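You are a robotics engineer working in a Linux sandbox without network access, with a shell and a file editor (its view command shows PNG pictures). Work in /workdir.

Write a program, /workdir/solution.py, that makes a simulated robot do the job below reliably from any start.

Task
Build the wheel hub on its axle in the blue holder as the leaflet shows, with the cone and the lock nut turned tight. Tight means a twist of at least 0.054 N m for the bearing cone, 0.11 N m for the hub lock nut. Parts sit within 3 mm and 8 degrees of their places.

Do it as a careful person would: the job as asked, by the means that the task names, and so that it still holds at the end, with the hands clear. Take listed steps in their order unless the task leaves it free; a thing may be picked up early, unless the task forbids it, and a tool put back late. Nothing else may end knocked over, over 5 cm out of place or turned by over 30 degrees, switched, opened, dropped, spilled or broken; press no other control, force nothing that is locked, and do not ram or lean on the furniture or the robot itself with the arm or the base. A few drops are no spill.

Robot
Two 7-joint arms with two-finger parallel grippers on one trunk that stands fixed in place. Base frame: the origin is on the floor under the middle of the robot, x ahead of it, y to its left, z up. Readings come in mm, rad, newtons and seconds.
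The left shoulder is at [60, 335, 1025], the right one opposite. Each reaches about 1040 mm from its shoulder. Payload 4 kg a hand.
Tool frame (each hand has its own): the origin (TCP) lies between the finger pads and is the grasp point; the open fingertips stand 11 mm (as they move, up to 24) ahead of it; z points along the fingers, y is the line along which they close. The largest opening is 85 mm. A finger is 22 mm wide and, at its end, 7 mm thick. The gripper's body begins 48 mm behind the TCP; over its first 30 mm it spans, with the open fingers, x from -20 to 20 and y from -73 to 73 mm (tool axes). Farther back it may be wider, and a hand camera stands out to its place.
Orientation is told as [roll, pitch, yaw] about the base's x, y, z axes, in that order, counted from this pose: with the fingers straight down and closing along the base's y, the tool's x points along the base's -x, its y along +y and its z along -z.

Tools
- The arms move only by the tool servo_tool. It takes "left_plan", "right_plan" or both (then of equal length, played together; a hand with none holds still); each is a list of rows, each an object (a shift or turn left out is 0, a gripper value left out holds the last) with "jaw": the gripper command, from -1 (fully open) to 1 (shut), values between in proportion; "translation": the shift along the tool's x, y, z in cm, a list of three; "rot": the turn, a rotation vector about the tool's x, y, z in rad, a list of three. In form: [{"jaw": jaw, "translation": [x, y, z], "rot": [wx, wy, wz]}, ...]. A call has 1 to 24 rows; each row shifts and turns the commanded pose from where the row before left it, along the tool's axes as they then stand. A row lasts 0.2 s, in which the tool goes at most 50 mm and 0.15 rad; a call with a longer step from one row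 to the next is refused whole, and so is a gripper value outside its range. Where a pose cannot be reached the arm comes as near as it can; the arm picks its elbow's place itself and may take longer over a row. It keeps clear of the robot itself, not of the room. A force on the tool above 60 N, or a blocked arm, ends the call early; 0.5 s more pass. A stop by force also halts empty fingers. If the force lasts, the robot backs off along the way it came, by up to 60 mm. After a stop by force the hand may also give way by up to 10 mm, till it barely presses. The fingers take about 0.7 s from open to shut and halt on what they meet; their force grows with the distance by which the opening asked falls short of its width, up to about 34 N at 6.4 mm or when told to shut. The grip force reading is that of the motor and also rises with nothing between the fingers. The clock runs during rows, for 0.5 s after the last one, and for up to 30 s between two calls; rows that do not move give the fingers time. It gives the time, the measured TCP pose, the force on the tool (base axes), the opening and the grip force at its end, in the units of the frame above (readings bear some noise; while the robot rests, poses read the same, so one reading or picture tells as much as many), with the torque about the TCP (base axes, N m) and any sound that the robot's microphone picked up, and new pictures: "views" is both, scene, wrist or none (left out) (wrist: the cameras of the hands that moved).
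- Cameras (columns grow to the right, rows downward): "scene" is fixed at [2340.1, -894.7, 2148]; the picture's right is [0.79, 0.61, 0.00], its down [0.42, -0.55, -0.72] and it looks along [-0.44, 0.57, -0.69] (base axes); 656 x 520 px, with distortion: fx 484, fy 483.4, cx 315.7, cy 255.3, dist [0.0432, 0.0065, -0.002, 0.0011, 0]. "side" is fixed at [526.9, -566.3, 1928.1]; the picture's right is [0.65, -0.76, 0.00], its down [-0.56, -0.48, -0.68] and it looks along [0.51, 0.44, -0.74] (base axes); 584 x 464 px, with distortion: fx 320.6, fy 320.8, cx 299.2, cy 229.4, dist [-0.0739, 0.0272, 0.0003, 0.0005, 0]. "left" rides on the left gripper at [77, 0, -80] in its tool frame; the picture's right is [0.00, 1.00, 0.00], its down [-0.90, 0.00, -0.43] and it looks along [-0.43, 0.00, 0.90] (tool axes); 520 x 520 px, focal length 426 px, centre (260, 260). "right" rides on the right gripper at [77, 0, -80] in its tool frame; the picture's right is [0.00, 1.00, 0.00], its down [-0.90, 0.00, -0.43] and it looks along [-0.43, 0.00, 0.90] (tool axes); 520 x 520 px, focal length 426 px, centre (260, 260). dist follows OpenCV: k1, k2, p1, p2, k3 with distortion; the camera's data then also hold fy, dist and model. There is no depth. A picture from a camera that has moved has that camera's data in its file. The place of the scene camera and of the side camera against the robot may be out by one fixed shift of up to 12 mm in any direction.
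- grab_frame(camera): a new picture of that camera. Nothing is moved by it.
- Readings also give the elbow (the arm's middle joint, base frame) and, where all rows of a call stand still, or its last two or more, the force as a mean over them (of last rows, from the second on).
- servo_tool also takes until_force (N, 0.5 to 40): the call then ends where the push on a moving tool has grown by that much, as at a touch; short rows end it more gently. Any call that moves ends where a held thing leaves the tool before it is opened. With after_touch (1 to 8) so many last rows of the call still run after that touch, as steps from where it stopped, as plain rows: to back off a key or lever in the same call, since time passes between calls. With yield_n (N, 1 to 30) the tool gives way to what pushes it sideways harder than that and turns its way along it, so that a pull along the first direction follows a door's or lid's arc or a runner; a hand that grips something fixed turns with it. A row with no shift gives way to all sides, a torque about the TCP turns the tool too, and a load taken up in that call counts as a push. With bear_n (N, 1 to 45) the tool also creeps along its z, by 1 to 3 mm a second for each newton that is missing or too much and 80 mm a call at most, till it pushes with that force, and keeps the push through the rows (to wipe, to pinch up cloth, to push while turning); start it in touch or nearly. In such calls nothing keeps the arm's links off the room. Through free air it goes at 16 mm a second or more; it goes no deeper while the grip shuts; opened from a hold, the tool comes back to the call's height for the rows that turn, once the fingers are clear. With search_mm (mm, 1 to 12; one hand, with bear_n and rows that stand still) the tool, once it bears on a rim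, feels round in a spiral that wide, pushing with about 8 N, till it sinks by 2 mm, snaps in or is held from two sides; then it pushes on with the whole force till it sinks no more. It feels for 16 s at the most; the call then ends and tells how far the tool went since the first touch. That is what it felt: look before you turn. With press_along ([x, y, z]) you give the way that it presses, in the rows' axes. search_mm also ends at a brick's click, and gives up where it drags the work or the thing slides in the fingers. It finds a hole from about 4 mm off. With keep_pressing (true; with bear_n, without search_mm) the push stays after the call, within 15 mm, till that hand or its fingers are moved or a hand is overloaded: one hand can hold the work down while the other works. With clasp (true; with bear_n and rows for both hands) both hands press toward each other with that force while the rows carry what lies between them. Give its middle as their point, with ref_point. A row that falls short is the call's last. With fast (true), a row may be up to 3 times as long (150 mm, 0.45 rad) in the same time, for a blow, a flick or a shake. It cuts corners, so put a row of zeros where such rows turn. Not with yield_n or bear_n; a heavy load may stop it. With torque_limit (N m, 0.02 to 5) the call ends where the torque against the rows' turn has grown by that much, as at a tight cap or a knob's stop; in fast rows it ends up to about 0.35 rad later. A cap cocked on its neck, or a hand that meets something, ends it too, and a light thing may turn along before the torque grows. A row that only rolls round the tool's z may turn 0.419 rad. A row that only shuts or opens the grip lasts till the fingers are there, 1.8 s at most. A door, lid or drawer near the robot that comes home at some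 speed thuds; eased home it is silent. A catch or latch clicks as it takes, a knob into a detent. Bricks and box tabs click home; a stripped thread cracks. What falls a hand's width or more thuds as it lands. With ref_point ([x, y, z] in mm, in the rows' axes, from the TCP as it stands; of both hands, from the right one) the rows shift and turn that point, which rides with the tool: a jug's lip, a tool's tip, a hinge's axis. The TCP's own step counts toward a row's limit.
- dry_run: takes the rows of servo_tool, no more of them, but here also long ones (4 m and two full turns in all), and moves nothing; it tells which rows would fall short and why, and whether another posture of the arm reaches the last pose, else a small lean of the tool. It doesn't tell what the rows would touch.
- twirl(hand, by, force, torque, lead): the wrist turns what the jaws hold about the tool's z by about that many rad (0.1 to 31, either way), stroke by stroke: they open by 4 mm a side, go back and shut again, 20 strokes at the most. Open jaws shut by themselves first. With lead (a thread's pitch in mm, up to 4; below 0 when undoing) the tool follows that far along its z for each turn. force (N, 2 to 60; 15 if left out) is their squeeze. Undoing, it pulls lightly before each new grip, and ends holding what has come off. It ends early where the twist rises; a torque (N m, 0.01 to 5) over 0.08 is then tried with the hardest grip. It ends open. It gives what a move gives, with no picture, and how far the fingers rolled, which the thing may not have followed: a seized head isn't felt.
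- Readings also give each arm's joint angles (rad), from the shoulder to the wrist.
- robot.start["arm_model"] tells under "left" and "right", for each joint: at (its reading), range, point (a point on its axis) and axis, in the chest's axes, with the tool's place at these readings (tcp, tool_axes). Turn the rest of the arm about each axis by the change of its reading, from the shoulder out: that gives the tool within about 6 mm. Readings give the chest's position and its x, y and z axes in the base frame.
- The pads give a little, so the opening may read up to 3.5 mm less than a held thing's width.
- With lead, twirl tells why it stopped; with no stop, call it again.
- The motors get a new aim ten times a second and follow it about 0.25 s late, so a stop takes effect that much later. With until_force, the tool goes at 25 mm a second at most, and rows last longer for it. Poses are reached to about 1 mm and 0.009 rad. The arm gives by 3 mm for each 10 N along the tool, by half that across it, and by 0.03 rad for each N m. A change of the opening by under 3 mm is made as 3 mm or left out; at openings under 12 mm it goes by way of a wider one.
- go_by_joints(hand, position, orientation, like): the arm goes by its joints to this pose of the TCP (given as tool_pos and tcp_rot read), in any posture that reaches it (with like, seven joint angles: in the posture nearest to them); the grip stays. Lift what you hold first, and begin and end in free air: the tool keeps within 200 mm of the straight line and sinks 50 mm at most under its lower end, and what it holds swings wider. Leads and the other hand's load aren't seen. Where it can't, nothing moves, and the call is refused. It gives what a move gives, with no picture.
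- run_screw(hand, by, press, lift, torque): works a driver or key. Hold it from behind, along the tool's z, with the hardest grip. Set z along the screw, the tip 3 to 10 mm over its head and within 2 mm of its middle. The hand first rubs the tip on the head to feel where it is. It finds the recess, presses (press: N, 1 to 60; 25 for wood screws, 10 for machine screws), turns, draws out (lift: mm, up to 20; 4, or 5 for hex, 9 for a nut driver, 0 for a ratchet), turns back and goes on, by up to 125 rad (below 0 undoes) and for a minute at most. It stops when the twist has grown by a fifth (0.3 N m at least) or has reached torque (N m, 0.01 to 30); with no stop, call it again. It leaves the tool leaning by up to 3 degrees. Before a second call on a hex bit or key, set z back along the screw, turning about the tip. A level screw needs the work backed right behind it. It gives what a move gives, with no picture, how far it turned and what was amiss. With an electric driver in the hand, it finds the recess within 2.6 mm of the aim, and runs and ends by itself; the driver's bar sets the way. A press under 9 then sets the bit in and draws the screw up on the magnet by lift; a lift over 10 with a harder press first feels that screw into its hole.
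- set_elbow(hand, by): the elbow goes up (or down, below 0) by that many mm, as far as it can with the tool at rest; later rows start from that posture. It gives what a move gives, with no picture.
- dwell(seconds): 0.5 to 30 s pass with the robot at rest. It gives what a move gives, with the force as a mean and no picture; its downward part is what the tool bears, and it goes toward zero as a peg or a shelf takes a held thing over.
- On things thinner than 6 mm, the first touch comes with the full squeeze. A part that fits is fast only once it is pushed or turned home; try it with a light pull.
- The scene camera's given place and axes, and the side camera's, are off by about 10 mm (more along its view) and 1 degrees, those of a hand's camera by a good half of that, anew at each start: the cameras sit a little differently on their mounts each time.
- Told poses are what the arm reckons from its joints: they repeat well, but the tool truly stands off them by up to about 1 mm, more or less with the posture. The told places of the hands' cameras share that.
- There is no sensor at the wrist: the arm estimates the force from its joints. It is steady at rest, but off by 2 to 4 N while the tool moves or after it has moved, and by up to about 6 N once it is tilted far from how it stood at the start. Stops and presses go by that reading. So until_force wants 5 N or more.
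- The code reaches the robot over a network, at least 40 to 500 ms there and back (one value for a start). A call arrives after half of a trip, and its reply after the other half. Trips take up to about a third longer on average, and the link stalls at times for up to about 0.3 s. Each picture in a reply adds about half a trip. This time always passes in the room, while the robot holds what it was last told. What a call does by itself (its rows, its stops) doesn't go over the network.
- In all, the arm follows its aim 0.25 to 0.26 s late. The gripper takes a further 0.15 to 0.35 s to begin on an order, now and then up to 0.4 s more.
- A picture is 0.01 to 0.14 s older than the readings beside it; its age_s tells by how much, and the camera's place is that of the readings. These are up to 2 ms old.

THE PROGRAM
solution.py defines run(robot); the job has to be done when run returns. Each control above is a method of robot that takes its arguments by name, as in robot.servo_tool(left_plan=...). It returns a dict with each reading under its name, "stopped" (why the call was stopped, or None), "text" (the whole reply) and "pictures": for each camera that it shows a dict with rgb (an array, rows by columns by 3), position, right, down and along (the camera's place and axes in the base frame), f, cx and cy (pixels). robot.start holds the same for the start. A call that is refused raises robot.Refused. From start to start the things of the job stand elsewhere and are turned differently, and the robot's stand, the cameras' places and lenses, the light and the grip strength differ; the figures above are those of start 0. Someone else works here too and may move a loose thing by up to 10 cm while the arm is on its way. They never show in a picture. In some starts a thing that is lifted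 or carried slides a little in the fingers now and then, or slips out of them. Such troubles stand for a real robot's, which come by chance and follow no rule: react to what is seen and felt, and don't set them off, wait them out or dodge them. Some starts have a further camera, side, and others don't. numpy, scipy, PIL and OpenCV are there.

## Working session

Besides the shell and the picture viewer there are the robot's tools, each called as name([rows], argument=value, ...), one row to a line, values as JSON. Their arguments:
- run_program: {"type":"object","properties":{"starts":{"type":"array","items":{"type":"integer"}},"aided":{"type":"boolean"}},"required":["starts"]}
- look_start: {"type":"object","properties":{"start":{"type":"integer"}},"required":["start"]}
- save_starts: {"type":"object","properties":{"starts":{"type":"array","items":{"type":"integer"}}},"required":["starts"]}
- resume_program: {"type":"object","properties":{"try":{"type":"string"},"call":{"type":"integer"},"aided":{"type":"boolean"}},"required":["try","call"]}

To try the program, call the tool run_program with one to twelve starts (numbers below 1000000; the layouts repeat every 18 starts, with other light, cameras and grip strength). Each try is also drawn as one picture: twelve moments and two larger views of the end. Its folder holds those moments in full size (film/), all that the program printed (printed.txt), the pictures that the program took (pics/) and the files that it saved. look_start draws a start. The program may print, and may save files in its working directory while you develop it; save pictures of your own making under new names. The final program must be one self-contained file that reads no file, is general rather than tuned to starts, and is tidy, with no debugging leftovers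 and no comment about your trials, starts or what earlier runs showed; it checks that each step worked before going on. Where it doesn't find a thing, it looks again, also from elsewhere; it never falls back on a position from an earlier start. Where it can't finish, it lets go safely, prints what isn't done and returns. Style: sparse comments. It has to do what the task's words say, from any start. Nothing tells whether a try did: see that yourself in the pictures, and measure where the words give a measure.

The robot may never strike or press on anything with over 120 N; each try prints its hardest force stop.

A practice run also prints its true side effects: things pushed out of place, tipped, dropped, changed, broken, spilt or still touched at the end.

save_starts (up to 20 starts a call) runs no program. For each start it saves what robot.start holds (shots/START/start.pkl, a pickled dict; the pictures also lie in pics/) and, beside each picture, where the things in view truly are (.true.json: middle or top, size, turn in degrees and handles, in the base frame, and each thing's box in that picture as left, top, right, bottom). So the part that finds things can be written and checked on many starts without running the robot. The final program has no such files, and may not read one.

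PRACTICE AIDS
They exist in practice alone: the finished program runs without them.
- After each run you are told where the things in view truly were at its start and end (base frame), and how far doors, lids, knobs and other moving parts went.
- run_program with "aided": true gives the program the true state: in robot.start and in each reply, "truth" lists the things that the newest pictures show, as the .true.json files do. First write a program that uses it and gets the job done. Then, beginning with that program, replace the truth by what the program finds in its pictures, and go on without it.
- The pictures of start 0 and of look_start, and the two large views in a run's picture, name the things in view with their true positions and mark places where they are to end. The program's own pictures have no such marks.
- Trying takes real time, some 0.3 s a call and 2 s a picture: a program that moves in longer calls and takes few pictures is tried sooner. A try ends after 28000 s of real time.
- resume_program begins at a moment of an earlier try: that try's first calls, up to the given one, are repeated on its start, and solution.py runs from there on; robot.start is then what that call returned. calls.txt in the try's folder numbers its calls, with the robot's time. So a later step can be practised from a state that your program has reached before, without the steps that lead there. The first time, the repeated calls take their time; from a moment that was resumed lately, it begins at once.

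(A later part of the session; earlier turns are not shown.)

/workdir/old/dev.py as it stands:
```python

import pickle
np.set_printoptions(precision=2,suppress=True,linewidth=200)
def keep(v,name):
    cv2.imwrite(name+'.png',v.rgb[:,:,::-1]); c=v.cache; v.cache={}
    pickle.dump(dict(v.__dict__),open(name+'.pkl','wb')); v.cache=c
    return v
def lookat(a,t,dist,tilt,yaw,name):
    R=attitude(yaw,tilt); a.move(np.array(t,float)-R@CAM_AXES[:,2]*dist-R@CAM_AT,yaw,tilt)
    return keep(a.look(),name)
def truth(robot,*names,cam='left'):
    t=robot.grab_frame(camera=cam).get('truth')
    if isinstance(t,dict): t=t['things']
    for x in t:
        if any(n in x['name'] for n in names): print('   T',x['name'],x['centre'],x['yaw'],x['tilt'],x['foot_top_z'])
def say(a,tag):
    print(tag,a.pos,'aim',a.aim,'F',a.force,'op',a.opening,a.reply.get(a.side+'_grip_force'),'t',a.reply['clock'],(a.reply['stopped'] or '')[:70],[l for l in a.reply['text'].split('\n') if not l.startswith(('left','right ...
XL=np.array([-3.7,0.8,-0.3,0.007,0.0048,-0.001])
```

```bash
cd /workdir && cat p3_arm.py && cat p1_geo.py
```

```text
# Moving

class Arm:
    """One arm. Its yaw is kept unwrapped, so that the last joint stays within its range."""

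    def __init__(self, robot, side):
        self.robot, self.side = robot, side
        self.jaw = float(np.clip(1 - 2 * robot.start[side + "_opening"] / 85, -1, 1))
        self.note(robot.start)
        self.resync()

    def note(self, reply):
        self.stopped = reply["stopped"]
        self.pos = np.array(reply[self.side + "_tool_pos"], float)
        self.axes = Rotation.from_euler("xyz", reply[self.side + "_tcp_rot"]).as_matrix() @ DOWN_POSE
        self.opening = reply[self.side + "_opening"]
        self.joints = reply[self.side + "_joint angles"]

    def resync(self):
        """Takes the measured pose as the commanded one."""
        self.aim, self.aim_axes = self.pos.copy(), self.axes.copy()
        _, self.tilt, yaw = Rotation.from_matrix(self.axes @ DOWN_POSE).as_euler("xyz")
        about = outward(self.pos) - self.joints[6] - self.joints[4] * np.cos(self.joints[5])
        self.yaw = about + wrap(yaw - about)

    def play(self, rows, **options):
        for i in range(0, len(rows), 24):
            self.note(self.robot.servo_tool(**{self.side + "_plan": rows[i:i + 24]}, **options))
            if self.stopped:
                break

    def follow(self, poses, step=40.0, **options):
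        """Goes through the poses (position, yaw, tilt); tells whether it came to the last."""
        rows = []
        for pos, yaw, tilt in poses:
            askew = Rotation.from_matrix(attitude(self.yaw, self.tilt).T @ self.aim_axes).as_rotvec()
            angle = np.hypot(yaw - self.yaw, tilt - self.tilt) + np.linalg.norm(askew)
            n = int(max(1, np.ceil(np.linalg.norm(pos - self.aim) / step), np.ceil(angle / 0.14)))
            axes = [attitude(self.yaw + (yaw - self.yaw) * t, self.tilt + (tilt - self.tilt) * t)
                    @ turn(askew * (1 - t)) for t in np.linspace(0, 1, n + 1)]
            rows += [{"jaw": self.jaw, "rot": Rotation.from_matrix(a.T @ b).as_rotvec().tolist(),
                      "translation": (a.T @ (pos - self.aim) / n / 10).tolist()} for a, b in zip(axes, axes[1:])]
            self.aim, self.aim_axes, self.yaw, self.tilt = np.array(pos, float), axes[-1], yaw, tilt
        self.play(rows + [{"jaw": self.jaw}] * (0 if options else 2), **options)
        askew = Rotation.from_matrix(self.axes.T @ self.aim_axes).magnitude()
        if self.stopped or np.linalg.norm(self.pos - self.aim) > 4 or askew > 0.06:
            self.resync()
            return False
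        return True

    def move(self, pos, yaw=None, tilt=None, step=40.0, **options):
        pose = np.array(pos, float), self.yaw if yaw is None else yaw, self.tilt if tilt is None else tilt
        return self.follow([pose], step, **options)

    def settle(self, where, goal):
        """Brings a point of the tool to its goal, against the arm's small sticking."""
        for _ in range(4):
            error = goal - self.pos - self.axes @ where
            if np.linalg.norm(error) < 0.45:
                break
            self.move(self.aim + error * (0.8 if np.linalg.norm(error) < 2 else 1), step=10)

    def wound_up(self):
        return abs(self.joints[2]) > 2.2 or abs(self.joints[4]) > 2.6 or abs(self.joints[0]) > 2.4

    def unwind(self, pos):
        """Goes by the joints to the plain posture with the fingers down at `pos`."""
        yaw = outward(pos)
        with suppress(self.robot.Refused):
            self.note(self.robot.go_by_joints(hand=self.side, position=pos.tolist(), orientation=[0, 0, wrap(yaw)],
                                              like=[np.pi - yaw, 0.4, 0, 1.3, 0, 1.4, 0]))
        self.resync()

    def grip(self, opening):
        self.jaw = float(np.clip(1 - 2 * opening / 85, -1, 1))
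        self.play([{"jaw": self.jaw}] * 3)
        return self.opening


def hand_points(opening):
    """Points on the fingers, the gripper, its camera and the wrist, in the tool's axes."""
    half, tip = opening / 2, tip_ahead(opening)
    boxes = [((-11, 11), (half, half + 7.5), (tip - 20, tip), 4),
             ((-11, 11), (half, half + 13), (tip - 40, tip - 20), 7),
             ((-19, 19), (half - 5, min(half + 33, 73)), (tip - 62, tip - 40), 10),
             ((-20, 20), (0, 62 + half / 4), (-95, -48), 14),
             ((-57, 40), (0, 45), (-320, -80), 25),
             ((40, 103), (0, 17), (-130, -72), 15),
             ((40, 82), (0, 46), (-175, -140), 20)]
    points = np.vstack([list(itertools.product(*[np.linspace(a, b, int((b - a) / step) + 2) for a, b in sides]))
                        for *sides, step in boxes])
    return np.vstack([points, points * [1, -1, 1]])


def wrist_at(pos, yaw, tilt):
    """The place of the wrist, from the shoulder."""
    return pos - 310 * attitude(yaw, tilt)[:, 2] - SHOULDER


def strain(pos, yaw, tilt):
    """How awkward a pose is for the left arm: 0 is easy, 100 is out of reach."""
    wrist = wrist_at(pos, yaw, tilt)
    reach = np.linalg.norm(wrist)
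    slope = np.arcsin(wrist[2] / reach) - np.arccos(np.clip((reach ** 2 - 78200) / (629 * reach), -1, 1))
    forearm = np.cos(slope) * heading_vector(np.arctan2(wrist[1], wrist[0])) + np.sin(slope) * UP
    bend = np.arccos(forearm @ attitude(yaw, tilt)[:, 2])
    spin = abs(yaw - outward(pos))
    return (100 * (ramp(reach, 712, 738) + ramp(reach, 285, 245) + ramp(bend, 1.9, 2.05) + ramp(spin, 2.5, 3.0))
            + 15 * ramp(bend, 0.4, 0.1) + 2 * spin + max(0, reach - 738))


class Relief:
    """A height map of the bench, made of upright cylinders (x, y, radius, top) widened by a margin."""

    def __init__(self, cylinders, bench, margin):
        self.bench, self.corner = bench, np.array([-300.0, -800.0])
        self.heights = np.full((2200, 1800), bench, np.float32)
        for x, y, radius, top in sorted(cylinders, key=lambda c: c[3]):
            middle = np.round(([x, y] - self.corner) * 16).astype(int)
            cv2.circle(self.heights, middle.tolist(), int((radius + margin) * 16), float(top), -1, shift=4)

    def under(self, points):
        column, row = np.round(points[:, :2] - self.corner).astype(int).T
        return self.heights[np.clip(row, 0, 2199), np.clip(column, 0, 1799)]

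    def depth(self, points):
        """How deep the points reach into what stands there; below 0 if they are clear of it."""
        return (self.under(points) - points[:, 2]).max()

"""Builds the wheel hub on its axle with the left arm, guided by that hand's camera and by touch."""
import itertools
from collections import namedtuple
from contextlib import suppress

import cv2
import numpy as np
from scipy.optimize import least_squares
from scipy.spatial.transform import Rotation

UP = np.array([0.0, 0.0, 1.0])
SHOULDER = np.array([60.0, 335.0, 1025.0])
DOWN_POSE = np.diag([-1.0, 1.0, -1.0])
CAMERA_AT = np.array([77.0, 0.0, -80.0])
CAMERA_AXES = np.array([[0, -0.9031, -0.4295], [1, 0, 0], [0, -0.4295, 0.9031]])
# At this tilt the camera looks straight down, and the axle passes between it and the gripper's body.
LEAN = 0.47


# Geometry

def turn(vector):
    return Rotation.from_rotvec(vector).as_matrix()


def attitude(yaw, tilt):
    """Tool axes. A tilt above 0 swings the fingers toward the camera's side."""
    return turn([0, 0, yaw]) @ turn([0, tilt, 0]) @ DOWN_POSE


def outward(point):
    """The yaw that puts the camera on the side away from the shoulder."""
    return np.arctan2(point[1] - SHOULDER[1], point[0] - SHOULDER[0]) + np.pi


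def wrap(angle, period=2 * np.pi):
    return (angle + period / 2) % period - period / 2


def unit(v):
    return v / (np.linalg.norm(v, axis=-1, keepdims=True) + 1e-9)


def heading_vector(angle):
    return np.array([np.cos(angle), np.sin(angle), 0.0])


def apart(a, b):
    return np.linalg.norm((a - b)[..., :2], axis=-1)


def ramp(x, low, high):
    return np.clip((x - low) / (high - low), 0, 1)


def grid(span, step):
    axes = [np.arange(-round(s / step), round(s / step) + 1.0) * step for s in span]
    return np.stack(np.meshgrid(*axes, indexing="ij"), -1).reshape(-1, 3)


def tip_ahead(opening):
    return float(np.interp(opening, [0, 18, 32, 45, 65, 85], [23.8, 23.6, 22.8, 21.2, 17.0, 10.5]))


# An outline is a pair of arrays: points, and the direction of the edge at each.

def circle(radius, z, n=40):
    a = np.arange(n) * 2 * np.pi / n
    c, s = np.cos(a), np.sin(a)
    return np.c_[radius * c, radius * s, np.full(n, z)], np.c_[-s, c, 0 * c]


def joined(*outlines):
    return tuple(np.vstack(a) for a in zip(*outlines))


def circles(*sizes):
    return joined(*[circle(*size) for size in sizes])


def lines(*ends, n=8):
    ends = np.array(ends, float)
    points = [a + (b - a) * t for a, b in ends for t in (np.arange(n) + 0.5) / n]
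    return np.array(points), np.repeat([(b - a) / np.linalg.norm(b - a) for a, b in ends], n, axis=0)


def polygon(corners, n=8):
    return lines(*zip(corners, corners[1:] + corners[:1]), n=n)


def rectangle(length, width, z, x=0.0, n=8):
    return polygon([(x + a * length / 2, b * width / 2, z) for a, b in ((1, 1), (-1, 1), (-1, -1), (1, -1))], n)


def hexagon(across, z):
    return polygon([heading_vector((k + 0.5) * np.pi / 3) * across / np.sqrt(3) + z * UP for k in range(6)])


def flanks(toward, *spans):
    """The sides of upright cylinders (radius, bottom, top), as seen from the given direction."""
    side = heading_vector(np.arctan2(toward[1], toward[0]) + np.pi / 2)
    ends = [(s * r * side + low * UP, s * r * side + high * UP) for r, low, high in spans for s in (-1, 1)]
    return lines(*ends, n=12)


def turned(outline, axes):
    return tuple(a @ axes.T for a in outline)
```

```bash
cd /workdir && sed -n 288,430p p4_job.py
```

```text
        for spin in (0, 0.8, -0.8):
            views = self.inspect(self.holder + 44 * UP, outward(self.holder) + spin, 0.0)
            place, fit = locate(views, HOLDER_TOP, self.holder, [3, 3, 0], turn(self.heading * UP))
            debug("bore", place, fit)
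            if fit > 0.2:
                break
        else:
            raise Unfinished("the holder's bore was not made out")
        self.holder, self.base = place, place + 27 * UP
        self.tip = self.base + AXLE.height * UP
        self.hub_yaw = self.easy_yaw(np.zeros(3), self.tip, LEAN, outward(self.tip), extra=lambda yaw: yaw / 2)
        self.view_hub()

    def view_hub(self):
        self.arm.grip(60)
        self.hub_views = self.inspect(self.base + 121 * UP, self.hub_yaw, LEAN, 185)

    def on_axis(self, height):
        return self.base + (self.tip - self.base) * height / AXLE.height

    def measure_hub(self, part, seat):
        """Measures the axle's tip anew, and gives the place of the part that came on last."""
        tip, fit = locate(self.hub_views, tip_outline, self.base + AXLE.height * UP, [3, 3, 6 if part is AXLE else 3])
        debug("tip", tip - self.base, fit)
        self.upright = fit > 0.28
        if self.upright:
            self.tip[:2] = tip[:2]
        debug("seen", part.name, *(lambda p, f: (p - self.on_axis(seat), f))(*locate(self.hub_views, part.outline, self.on_axis(seat + 4), [3, 3, 8])))
        return locate(self.hub_views, part.outline, self.on_axis(seat + 4), [3, 3, 8])[0]

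    # Picking up

    def pinches(self, part, tilt):
        """Where the part may lie on the pads, in the tool's axes, and what each place costs. The best comes first."""
        best = np.clip(-3 * tilt / LEAN, -4, 4), {AXLE: 12, SHELL: 11}.get(part, 5)
        across, depth = np.array(list(itertools.product((best[0], -7, 7, -9.6, 9.6), (best[1], 4, 3, 1.8, 1.2)))).T
        costs = (1.5 * abs(across - best[0]) + 2 * (best[1] - depth)
                 + 50 * ramp(np.minimum(depth, 11 - abs(across)), 3.5, 0))
        return np.c_[across, 0 * depth, tip_ahead(part.width) - depth], costs

    def plan_grip(self, item, tilt_costs, failed, flats=None):
        """The best grasp that leaves the part's axis square to the line along which the fingers close."""
        part, middle = item.part, item.middle
        tight, roomy = self.relief(2, item), self.relief(9, item)
        points = np.vstack([hand_points(part.width + gap) for gap in (0, 14)])
        yaws = outward(middle) + np.arange(-21, 22) * np.pi / 24
        if flats is not None:
            yaws = np.unique(np.round(yaws - wrap(yaws + np.pi / 2 - flats, np.pi / 3), 3))
        elif item.axis is not UP:
            yaws -= wrap(yaws[0] - np.arctan2(item.axis[1], item.axis[0]), np.pi / 24)
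        grips = (100, 70, part.grip) if part is AXLE and item.axis[2] < 0.7 else (part.grip,)
        ways, failed_yaws = [], [yaw for at, yaw in failed if apart(at, middle) < 4]
        for yaw, tilt, sign in itertools.product(yaws, PICKING_TILTS, (1, -1)[:1 + part.reversible]):
            ahead, aside, up = sign * item.axis @ turn(yaw * UP)
            cost = np.interp(wrap(tilt - np.arctan2(ahead, up)), *tilt_costs) + 400 * max(0, abs(aside) - 0.06)
            cost += strain(middle + (grips[0] - part.height / 2) * sign * item.axis + 35 * UP, yaw, tilt)
            cost += sum(90 * ramp(abs(wrap(yaw - other, np.pi)), 0.7, 0.2) for other in failed_yaws)
            ways += [(cost + 5 * i, yaw, tilt, sign, grip) for i, grip in enumerate(grips)]
        best = None
        for cost, yaw, tilt, sign, grip in sorted(ways):
            if best and cost > best.cost:
                break
            axes, axis = attitude(yaw, tilt), sign * item.axis
            for pinch, extra in zip(*self.pinches(part, tilt)):
                pos = middle + (grip - part.height / 2) * axis - axes @ pinch
                if not best or cost + extra < best.cost:
                    hand = pos + points @ axes.T
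                    clash = tight.depth(hand)
                    extra += np.interp(clash, [-0.6, 3, 20, 100], [0, 80, 400, 800])
                    extra += 15 * ramp(roomy.depth(hand), 0, 20)
                    if not best or cost + extra < best.cost:
                        best = Grasp(cost + extra, pos, yaw, tilt, axis, grip, clash)
        return best

    def fetch(self, part, tilt_costs):
        """Finds such a part and lifts it."""
        failed, mistaken, sweeps = [], [], itertools.cycle((0, -110, 90))
        for attempt in range(12):
            items = self.known(part)
            if not items or attempt == 0 and len(items) < self.wanted(part):
                items = self.search(part, next(sweeps), mistaken)
            if not items:
                continue
            grasp, item = min(((self.plan_grip(i, tilt_costs, failed), i) for i in items),
                              key=lambda way: way[0].cost - 200 * self.by_holder(way[1]))
            guess = item.middle
            views = self.close_look(item, grasp.yaw, grasp.tilt, mistaken)
            debug("close", part.name, item.middle, bool(views))
            flats = None
            if views and part is NUT and item.axis is UP:
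                flats = best_turn(views, hexagon(17, 4), item.middle, np.arange(0, np.pi / 3, 0.03))
            grasp = views and self.plan_grip(item, tilt_costs, failed, flats)
            if not grasp or grasp.clash > 20:
                print(f"The {part.name} is not to be had where it was seen; looking again.")
                self.loose.remove(item)
                mistaken = mistaken[-3:] + [guess] * self.upset
                continue
            debug("grip", grasp.cost, grasp.clash, grasp.yaw - outward(item.middle), grasp.tilt, grasp.axis,
                  grasp.grip, (item.middle + (grasp.grip - part.height / 2) * grasp.axis - grasp.pos) @ attitude(grasp.yaw, grasp.tilt))
            if part is AXLE:
                angles = self.heading + np.arange(-0.78, 0.78, 0.02)
                self.axle_flats = best_turn(views, rectangle(70, 70, -73), item.middle, angles)
            if self.take(item, grasp):
                return self.lift(item)
            print(f"The {part.name} was not picked up; looking again.")
            failed.append((item.middle, grasp.yaw))
            self.upset = True
        raise Unfinished(f"the {part.name} could not be found or picked up")

    def take(self, item, grasp):
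        """Comes down on the item and shuts the fingers; tells whether they hold it."""
        arm, part, (_, pos, yaw, tilt, axis, grip, _) = self.arm, item.part, grasp
        hover = pos + (part.below(-axis) - (grip - part.height / 2) * axis[2] + 22) * UP
        arm.grip(part.width + 14)
        if not self.travel(hover, yaw, tilt):
            return False
        arm.settle(np.zeros(3), hover)
        arm.move(arm.aim + pos - hover, step=3, until_force=10)
        debug("down", arm.pos - pos, arm.stopped)
        if arm.pos[2] > pos[2] + 3 or not part.width - 4 < arm.grip(0) < part.width + 3:
            debug("missed", arm.opening)
            arm.grip(part.width + 14)
            arm.move(hover, step=10)
            return False
        axes = turn(yaw * UP) @ turn([0, np.arctan2(axis @ heading_vector(yaw), axis[2]), 0])
        self.held, self.part_axes, self.taken = part, arm.axes.T @ axes, grasp
        self.foot = arm.axes.T @ (item.middle + (grip - part.height / 2) * axis - grip * axes[:, 2] - arm.pos)
        debug("took", arm.opening)
        return True

    def take_again(self, part, foot, tilt):
        """Takes hold of a part that is on the axle, or of the axle in the holder."""
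        pos = foot + part.grip * UP - attitude(self.hub_yaw, tilt) @ self.pinches(part, tilt)[0][0]
        return self.take(standing(part, foot), Grasp(0, pos, self.hub_yaw, tilt, UP, part.grip, 0))

    def lift(self, item):
        part, (x, y, z) = item.part, item.middle
        self.loose.remove(item)
        if item.axis is UP and z - part.height / 2 > self.bench + 14:
            self.pegs += [(x, y, part.hole + 3, self.bench + 18), (x, y, part.hole - 1, self.bench + 24)]
        elif item.axis is UP and z - part.height / 2 > self.bench + 5 and part in (AXLE, CONE):
            self.pegs.append((x, y, 11, self.bench + (27 if part is AXLE else 18)))
        self.raise_held()
```

```bash
cd /workdir && grep -n "" runs/047_start6018/log.txt | sed -n 30,140p | cut -c1-220
```

```text
30:[57 97s] seen axle [ 0.56 -0.57 -1.3 ] 0.522
31:[62 106s] cand dust ring [ 641.94 -113.68  768.56] 0.715 0.715 2
32:[62 106s] cand dust ring [660.53 -67.23 768.61] 0.719 0.719 2
33:[62 106s] close dust ring [ 642.09 -113.68  770.96] True
34:[62 106s] grip 2.325 -2.419 -0.524 0.47 [0. 0. 1.] 2.5 [-3.   0.  17.8]
35:[69 118s] down [ 0.06 -0.4   0.71] None
36:[70 120s] took 30.9
37:[73 126s]    T dust ring [624.0, 85.0, 948.0] -53.0 0 [945.0, 951.0]
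38:[73 126s] hold dust ring 0.723 0.0 [-0.71 -0.04 -0.05] 30.9
39:[79 136s] lower [-0.46  0.21  0.58] 136.579 False
40:[80 141s] lower [ 0.98 -0.85 -1.62] 47.379 False
41:[81 144s] lower [ 0.51 -0.23  2.58] 37.083 False
42:[87 152s]    T dust ring [665.0, 79.0, 816.0] -53.0 0 [814.0, 819.0]
43:[89 154s] change 1.179
44:[89 154s] tip [  0.7   -0.35 144.8 ] 0.607
45:[89 154s] seen dust ring [ 0.82 -0.36 -0.2 ] 0.713
46:[94 162s] cand ball cage [ 688.8  -131.43  768.56] 0.634 0.583 2
47:[94 162s] close ball cage [ 688.95 -131.58  771.96] True
48:[94 162s] grip 1.047 -3.419 -0.524 0.47 [0. 0. 1.] 3.5 [-3.   -0.   18.03]
49:[101 173s] down [ 0.23 -0.16 -0.6 ] None
50:[102 175s] took 26.9
51:[105 181s]    T ball cage [634.0, 105.0, 949.0] -82.0 0 [945.0, 952.0]
52:[105 181s] hold ball cage 0.44 0.0 [-0.77  0.97 -0.65] 26.9
53:[108 188s] lower [-0.37  0.42  0.45] 136.45 False
54:[109 192s] lower [-0.16  0.31  0.55] 59.55 False
55:[110 196s] lower [-0.35  0.37  2.76] 47.257 False
56:[116 204s]    T ball cage [664.0, 79.0, 823.0] -83.0 2 [819.0, 828.0]
57:[118 206s] change 0.934
58:[118 206s] tip [  0.7  -0.7 144.3] 0.593
59:[118 206s] seen ball cage [ 0.52 -0.57  0.15] 0.549
60:[123 213s] cand hub shell [724.95 239.62 751.01] 0.56 0.5 2
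61:[123 213s] close hub shell [725.1  239.62 783.46] True
62:[123 213s] grip 0.48 -42.07 -0.131 0.47 [0. 0. 1.] 55.5 [-3.   -0.    7.89]
63:[128 222s] down [-0.34  0.13  0.04] None
64:[129 224s] took 55.8
65:[131 228s] STOP servo_tool stopped in row 4 (left hand): the held thing left the tool; the commanded pose is now the measured one
66:[131 228s] SHORT [ 55.26  83.16 -67.  ] 0.078 0.004 [-0.07  0.63 -0.46  1.51  0.42  0.6  -0.23]
67:[131 228s] SLIP hub shell [684.17 177.21 877.47] [ 19.42  98.14 100.  ] 0.0
68:[136 236s]    T hub shell [769.0, 177.0, 778.0] 56.0 90 [746.0, 810.0]
69:[142 245s] cand ball cage [707.2  -85.13 767.71] 0.588 0.582 2
70:[142 245s] cand ball cage [574.55 145.52 759.36] 0.348 0.151 2
71:[142 245s] cand dust ring [660.53 -67.52 764.81] 0.661 0.661 2
72:[142 245s] cand dust ring [710.69 449.   759.46] 0.527 0.13 1
73:[142 245s] cand bearing cone [573.7  145.22 750.86] 0.7 0.693 2
74:[142 245s] cand bearing cone [ 670.25 -178.48  753.56] 0.644 0.225 2
75:[142 245s] cand brass spacer [ 624.26 -160.8   766.36] 0.627 0.62 2
76:[142 245s] cand lock nut [ 670.25 -178.38  768.16] 0.709 0.682 2
77:[142 245s] stock [('ball cage', [707.0, -85.0, 771.0]), ('dust ring', [661.0, -68.0, 767.0]), ('bearing cone', [574.0, 145.0, 762.0]), ('brass spacer', [624.0, -161.0, 769.0]), ('lock nut', [670.0, -178.0, 772.0])]
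78:[142 245s] search hub shell 1.101 [770.04 175.3  779.68] [-0.83  0.56  0.05]
79:[144 260s] SHORT [-13.82 -18.75  37.39] -0.171 -0.004 [ 0.55  1.3  -0.01  0.07  0.48  1.67 -1.35]
80:[149 265s] lies hub shell 1.004 [770.19 174.56 780.04] [ 0.82 -0.57  0.05]
81:[149 265s] close hub shell [770.19 174.56 780.04] True
82:[149 265s] grip 80.501 -15.116 2.754 -0.5 [-0.82  0.57 -0.05] 55.5 [ 3.19 -0.    7.89]
83:[156 285s] down [-0.56  0.8   0.57] None
84:[157 287s] took 54.7
85:[161 300s]    T hub shell [633.0, 90.0, 977.0] -37.0 165 [938.0, 1017.0]
86:[161 300s] hold hub shell 0.291 0.0 [ 0.19 -0.84 -0.7 ] 54.1
87:[161 300s] UNWIND [-0.04  0.49 -0.58  2.19  2.81  0.64 -2.67]
88:[170 329s] lower [ 0.86  0.16 16.77] 148.771 True
89:[173 332s]    T hub shell [634.0, 92.0, 978.0] -38.0 165 [939.0, 1018.0]
90:[173 332s]    T ball cage [664.0, 79.0, 823.0] -83.0 3 [819.0, 828.0]
91:[173 332s] hold hub shell 0.321 0.04 [ 0.  0. -0.] 54.1
92:[178 345s] lower [ 1.18 -0.82  5.45] 137.449 False
93:[179 347s] lower [ 4.67 -2.23 85.14] 136.842 True
94:[180 349s] lower [ 6.31 -2.96 99.87] 137.074 True
95:[181 354s] wiggle [  5.56  -2.78 136.94] None
96:[182 355s] TEXT ['heard: thud']
97:[186 361s]    T hub shell [970.0, -64.0, 778.0] -63.0 90 [739.0, 817.0]
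98:[186 361s]    T ball cage [665.0, 80.0, 823.0] -83.0 2 [819.0, 827.0]
99:[186 361s]    T dust ring [664.0, 80.0, 816.0] -53.0 0 [814.0, 819.0]
100:[188 363s] change 0.032
101:[197 377s] cand ball cage [706.55 -85.83 768.01] 0.6 0.596 2
102:[197 377s] cand ball cage [575.6  145.02 763.81] 0.347 0.147 2
103:[197 377s] cand dust ring [660.33 -67.72 765.61] 0.67 0.669 2
104:[197 377s] cand dust ring [710.19 447.65 759.46] 0.532 0.125 1
105:[197 377s] cand bearing cone [573.4  144.72 750.96] 0.69 0.683 2
106:[197 377s] cand brass spacer [ 624.11 -160.15  767.06] 0.622 0.617 2
107:[197 377s] cand lock nut [ 669.75 -178.88  768.01] 0.711 0.677 2
108:[197 377s] cand lock nut [951.1  -83.58 759.46] 0.263 0.182 1
109:[197 377s] stock [('ball cage', [707.0, -86.0, 772.0]), ('dust ring', [660.0, -68.0, 768.0]), ('bearing cone', [573.0, 145.0, 762.0]), ('brass spacer', [624.0, -160.0, 770.0]), ('lock nut', [670.0, -179.0, 772.0])]
110:[197 377s] search hub shell 0.658 [671.54  62.49 785.64] [-0.09  0.2   0.97]
111:[205 398s] lies hub shell 0.519 [670.7   61.4  791.49] [-0.06  0.25  0.97]
112:[205 398s] close hub shell [670.7   61.4  791.49] False
113:[215 417s] search hub shell 0.856 [969.91 -65.79 780.53] [0.89 0.46 0.03]
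114:[217 425s] SHORT [-95.26 -22.92  89.53] -0.116 0.008 [ 0.55  1.24  0.43  0.03 -0.43  1.39  0.  ]
115:[219 427s] SHORT [-122.15 -100.5    79.43] -0.11 0.013 [ 0.52  1.26  0.44  0.02 -0.45  1.38  0.01]
116:[221 428s] SHORT [-172.24  -21.35   77.73] -0.098 0.018 [ 0.52  1.26  0.45  0.04 -0.45  1.36  0.01]
117:[222 428s] lies hub shell 1.134 [970.69 -65.32 779.48] [0.89 0.46 0.05]
118:[222 428s] close hub shell [970.69 -65.32 779.48] True
119:[222 428s] grip 292.908 -14.529 -2.247 -0.5 [-0.89 -0.46 -0.05] 55.5 [3.19 0.   7.89]
120:[225 437s] SHORT [-149.79   -6.64  118.04] 2.093 0.977 [ 0.52  1.26  0.46  0.04 -0.47  1.36  0.07]
121:[227 440s] SHORT [-73.71  -1.56  67.49] -0.146 0.014 [ 0.51  1.27  0.46  0.05 -0.47  1.34  0.06]
122:[229 441s] SHORT [-106.47  -85.43   61.79] -0.13 0.017 [ 0.49  1.28  0.5   0.04 -0.52  1.34  0.07]
123:[231 443s] SHORT [-157.53   -6.63   61.29] -0.132 0.022 [ 0.49  1.29  0.51  0.04 -0.54  1.33  0.07]
124:[232 443s] lies hub shell 1.116 [970.49 -65.57 779.3 ] [-0.89 -0.46 -0.04]
125:[232 443s] close hub shell [970.49 -65.57 779.3 ] True
126:[232 443s] grip 382.467 -14.472 -2.248 -0.5 [-0.89 -0.46 -0.04] 55.5 [3.19 0.   7.89]
127:[235 451s] SHORT [-133.58    9.49  100.64] 2.075 0.982 [ 0.48  1.29  0.51  0.03 -0.53  1.34  0.11]
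128:[237 454s] SHORT [-61.12  11.91  53.56] -0.155 0.013 [ 0.48  1.29  0.52  0.04 -0.54  1.33  0.1 ]
129:[239 455s] SHORT [-95.35 -71.8   49.16] -0.144 0.02 [ 0.46  1.31  0.51  0.02 -0.55  1.33  0.12]
130:[241 456s] SHORT [-146.82    6.54   48.26] -0.144 0.024 [ 0.46  1.3   0.52  0.04 -0.56  1.31  0.12]
131:[242 456s] lies hub shell 1.089 [969.72 -65.8  780.32] [-0.89 -0.46 -0.02]
132:[242 456s] close hub shell [969.72 -65.8  780.32] True
133:[242 456s] grip 439.723 -17.093 0.239 0.9 [-0.89 -0.46 -0.02] 55.5 [-4.   -0.    7.89]
134:[244 465s] SHORT [-10.01   2.81   7.67] -0.02 -0.026 [ 0.52  1.52  0.8   0.04 -0.48  0.77 -0.43]
135:[246 468s] SHORT [ 50.88   7.62 -33.86] 0.19 0.37 [ 0.51  1.5   0.77  0.03 -0.5   0.81 -0.37]
136:[248 469s] SHORT [  8.63 -73.66 -30.26] 0.171 0.333 [ 0.49  1.49  0.77  0.04 -0.55  0.85 -0.3 ]
137:[250 470s] SHORT [-44.56   4.25 -30.16] 0.171 0.333 [ 0.49  1.49  0.77  0.04 -0.55  0.85 -0.3 ]
138:[251 470s] lies hub shell 1.059 [971.26 -65.13 779.18] [0.89 0.46 0.07]
139:[251 470s] close hub shell [971.26 -65.13 779.18] True
140:[251 470s] grip 482.018 -13.806 -2.248 -0.5 [-0.89 -0.46 -0.07] 55.5 [3.19 0.   7.89]
```

View /workdir/runs/047_start6018/film.png

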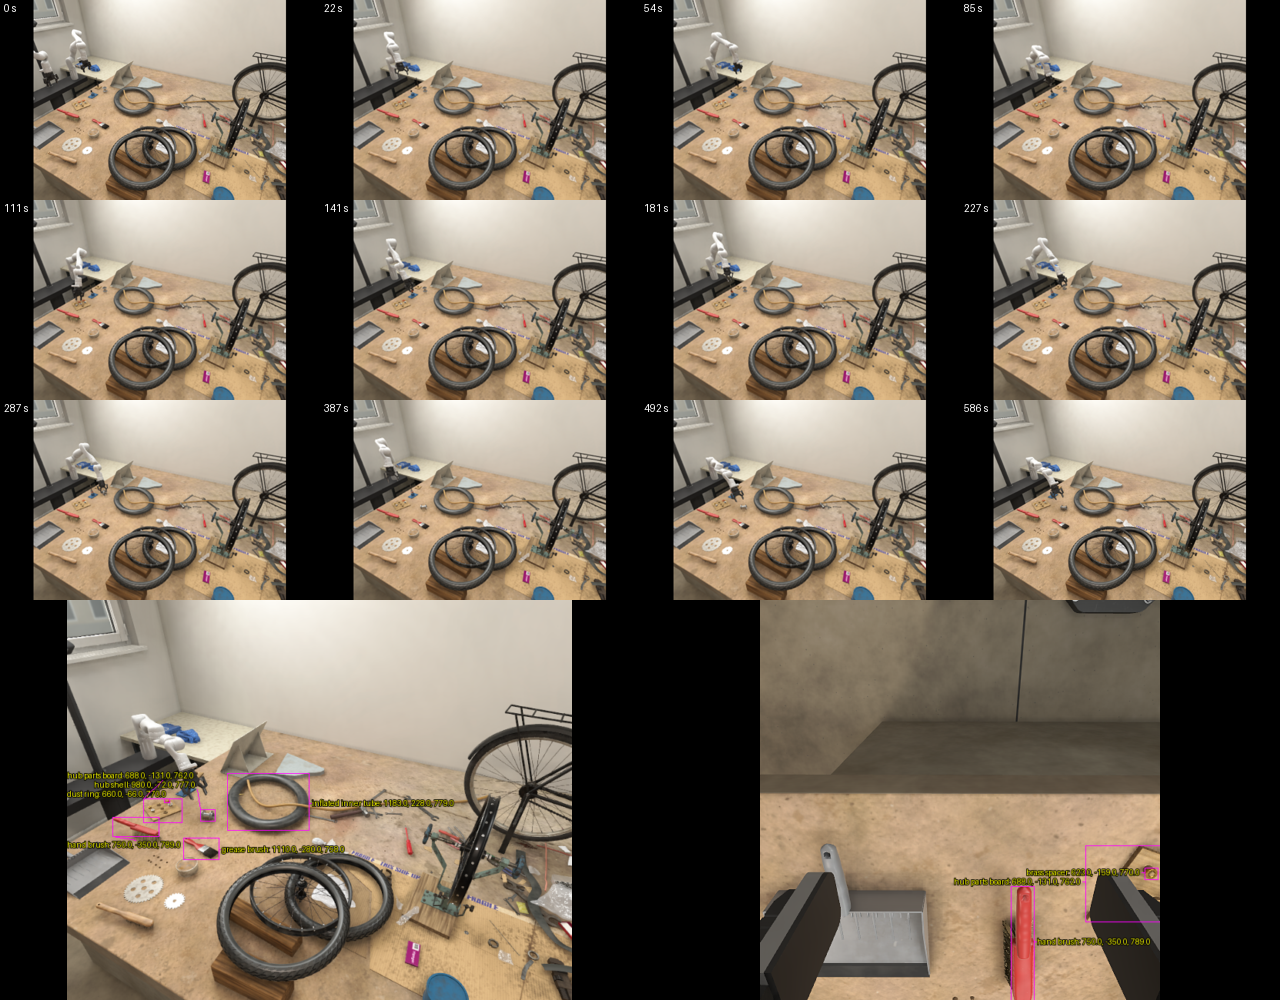

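```bash
cd /workdir && cat dev.py | head -90; cat oj.py; cat ld.py; cat mk.sh; ls runs/047_start6018 | head -80
```

```text
import pickle, time, os
np.set_printoptions(precision=2, suppress=True, linewidth=220)
_S = {"n": 0, "calls": 0, "truth": {}, "clock": 0}
def debug(*a):
    if a[0] == "cand" and a[4] < 0.1: return
    line = [f"[{_S['calls']} {_S['clock']:.0f}s]", *[round(float(x), 3) if isinstance(x, (float, np.floating)) else x for x in a]]
    with open("log.txt", "a") as f: print(*line, file=f)
    if a[0] in ("SLIP", "missed", "UNWIND"): print(*line[:3])
def extra(r):
    return [l for l in r["text"].split("\n") if not l.startswith(("left", "right", "chest", "head", "clock", "stopped"))]
class _Robot:
    def __init__(s, r): s.r, s.start, s.Refused = r, r.start, r.Refused
    def __getattr__(s, n):
        f = getattr(s.r, n)
        def g(**k):
            out = f(**k); _S["calls"] += 1; _S["clock"] = out.get("clock") or _S["clock"]
            if out.get("stopped") and "until_force" not in k and n != "twirl": debug("STOP", n, out["stopped"])
            if n == "servo_tool" and extra(out) not in ([], [""]): debug("TEXT", extra(out))
            t = out.get("truth")
            if n == "grab_frame" and t:
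                t = t["things"] if isinstance(t, dict) else t
                _S["now"] = t
                for x in t:
                    if not x["name"].startswith(("hub", "dust r", "ball", "brass", "bearing", "axle", "leaflet", "hand")): continue
                    key = (x["name"], *x["centre"], x["tilt"])
                    if key not in _S["truth"]:
                        _S["truth"][key] = 1
                        if _S["n"] > 8: debug("   T", x["name"], x["centre"], x["yaw"], x["tilt"], x["foot_top_z"])
            return out
        return g
_picture = Job.picture
def picture(self):
    v = _picture(self); _S["n"] += 1
    pickle.dump(dict(pic=dict(rgb=cv2.imencode(".png", v.rgb)[1], f=v.f, cx=v.centre[0], cy=v.centre[1], position=v.told_at, right=v.told_axes[:, 0], down=v.told_axes[:, 1], along=v.told_axes[:, 2]),
                     opening=v.opening, mount=self.camera.mount, colour=self.camera.bench_colour, bench=self.bench, base=getattr(self, "base", None), held=self.held and self.held.name, truth=_S.get('now'),
                     foot=getattr(self, "foot", None), part_axes=getattr(self, "part_axes", None)), open(f"v{_S['calls']:03d}.pkl", "wb"))
    return v
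Job.picture = picture
_follow = Arm.follow
def follow(self, poses, *a, **k):
    ok = _follow(self, poses, *a, **k)
    if not ok and not k: debug("SHORT", self.pos - poses[-1][0], self.yaw - poses[-1][1], self.tilt - poses[-1][2], np.array(self.joints))
    return ok
Arm.follow = follow
_pass = Job.pass_over
def pass_over(self, *a):
    ok = _pass(self, *a); _S.setdefault("j", []).append([_S["calls"], *self.arm.joints])
    return ok
Job.pass_over = pass_over
_run = run
def run(robot):
    t = time.time()
    try: _run(_Robot(robot))
    finally:
        j = np.array(_S.get("j", [[0] * 8])); np.save("joints.npy", j)
        import resource
        debug("END", time.time() - t, j.min(0)[1:], j.max(0)[1:], resource.getrusage(0).ru_maxrss // 1024)
from ld import *
import time, pickle, sys
def mkjob(run):
    n0=events(run,"holder")[0][0]
    vs=[load(run,n) for n in shots(run) if n<=n0]
    later=load(run,[n for n in shots(run) if n>n0][0])
    class R: start=pickle.load(open("shots/0/start.pkl","rb"))
    j=Job(R()); j.camera=later.camera; j.bench=later.d["bench"]
    for v in vs: v.camera=j.camera; v.remount()
    j.above=vs[-4:]
    h=events(run,"holder")[0][1]; j.holder=np.array([float(x) for x in h[1:h.index("]")].split()]); j.heading=np.radians(float(h[h.index("]")+1:].split()[1]))
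    j.leaflet=find_leaflet(vs, j.bench, j.heading); j.fixed = [(x, y, 9, z + 12) for x, y, z in j.leaflet]
    j.fixed += slab(j.holder + 10 * UP, 110, 70, j.heading) + [(*j.holder[:2], 19, j.bench + 49)]
    j.take_stock(); j.base=j.holder+27*UP
    return j
def gshow(i,g):
    return (round(g.cost), round(g.yaw-outward(i.middle),2), g.tilt, g.grip, (i.middle+(g.grip-i.part.height/2)*g.axis-g.pos)@attitude(g.yaw,g.tilt))
import pickle, glob, re, numpy as np, cv2, lib
from lib import *
np.set_printoptions(precision=2, suppress=True, linewidth=220)
lib.debug = lambda *a: None
def logof(run): return (glob.glob(run + "/log.txt") + [run + "/printed.txt"])[0]
def load(run, n):
    d = pickle.load(open(f"{run}/v{n:03d}.pkl", "rb"))
    p = dict(d["pic"]); p["rgb"] = cv2.imdecode(p["rgb"], 1)
    c = Camera(); c.mount = d["mount"]; c.bench_colour = d["colour"]
    v = View(p, c, d["opening"]); v.d = d
    return v
def events(run, word):
    out = []
    for l in open(logof(run)):
        m = re.match(r"\[(\d+) \d+s\] " + word + r"\b ?(.*)", l)
        if m: out.append((int(m[1]), m[2]))
    return out
def shots(run): return sorted(int(f[-7:-4]) for f in glob.glob(run + "/v???.pkl"))
def last(run, n, k=2): return [load(run, m) for m in [m for m in shots(run) if m <= n][-k:]]
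def crop(v, p, r=70, s=2):
    x, y = v.project(p).astype(int); im = cv2.copyMakeBorder(v.rgb, r+200, r+200, r+200, r+200, 0)
    return cv2.resize(im[y+200:y+200+2*r, x+200:x+200+2*r], None, fx=s, fy=s, interpolation=cv2.INTER_CUBIC)
def save(name, rows):
    w = max(sum(i.shape[1] for i in r) for r in rows)
    im = np.vstack([np.pad(np.hstack(r), ((0,0),(0,w-sum(i.shape[1] for i in r)),(0,0))) for r in rows])
    cv2.imwrite(name, im[..., ::-1])

def truth_at(run, n):
    """Latest printed truth lines up to call n: list of dict."""
    out = []
    for l in open(logof(run)):
        m = re.match(r"\[(\d+) \d+s\]    T ([a-z ]+) (\[.*?\]) (\S+) (\d+) ", l)
        if m and int(m[1]) == n: out.append(dict(name=m[2], centre=np.array(eval(m[3])), tilt=int(m[5])))
    return out
#!/bin/sh
cd /workdir && cat p1_geo.py p2_see.py p3_arm.py p4_job.py > lib.py && cat lib.py dev.py $1 > solution.py && python3 -c "import solution"
calls.txt
film
film.png
joints.npy
log.txt
pics
printed.txt
solution.py
v004.pkl
v006.pkl
v008.pkl
v011.pkl
v013.pkl
v015.pkl
v017.pkl
v020.pkl
v022.pkl
v025.pkl
v027.pkl
v030.pkl
v032.pkl
v043.pkl
v055.pkl
v057.pkl
v060.pkl
v062.pkl
v073.pkl
v087.pkl
v089.pkl
v092.pkl
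v094.pkl
v105.pkl
v116.pkl
v118.pkl
v121.pkl
v123.pkl
v136.pkl
v138.pkl
v140.pkl
v142.pkl
v145.pkl
v147.pkl
v149.pkl
v161.pkl
v173.pkl
v186.pkl
v188.pkl
v191.pkl
v193.pkl
v195.pkl
v197.pkl
v200.pkl
v202.pkl
v205.pkl
v209.pkl
v211.pkl
v213.pkl
v215.pkl
v218.pkl
v220.pkl
v222.pkl
v228.pkl
v230.pkl
v232.pkl
v238.pkl
v240.pkl
v242.pkl
v247.pkl
v249.pkl
v251.pkl
v257.pkl
v259.pkl
v261.pkl
v266.pkl
v268.pkl
v270.pkl
v276.pkl
v278.pkl
v280.pkl
v285.pkl
```

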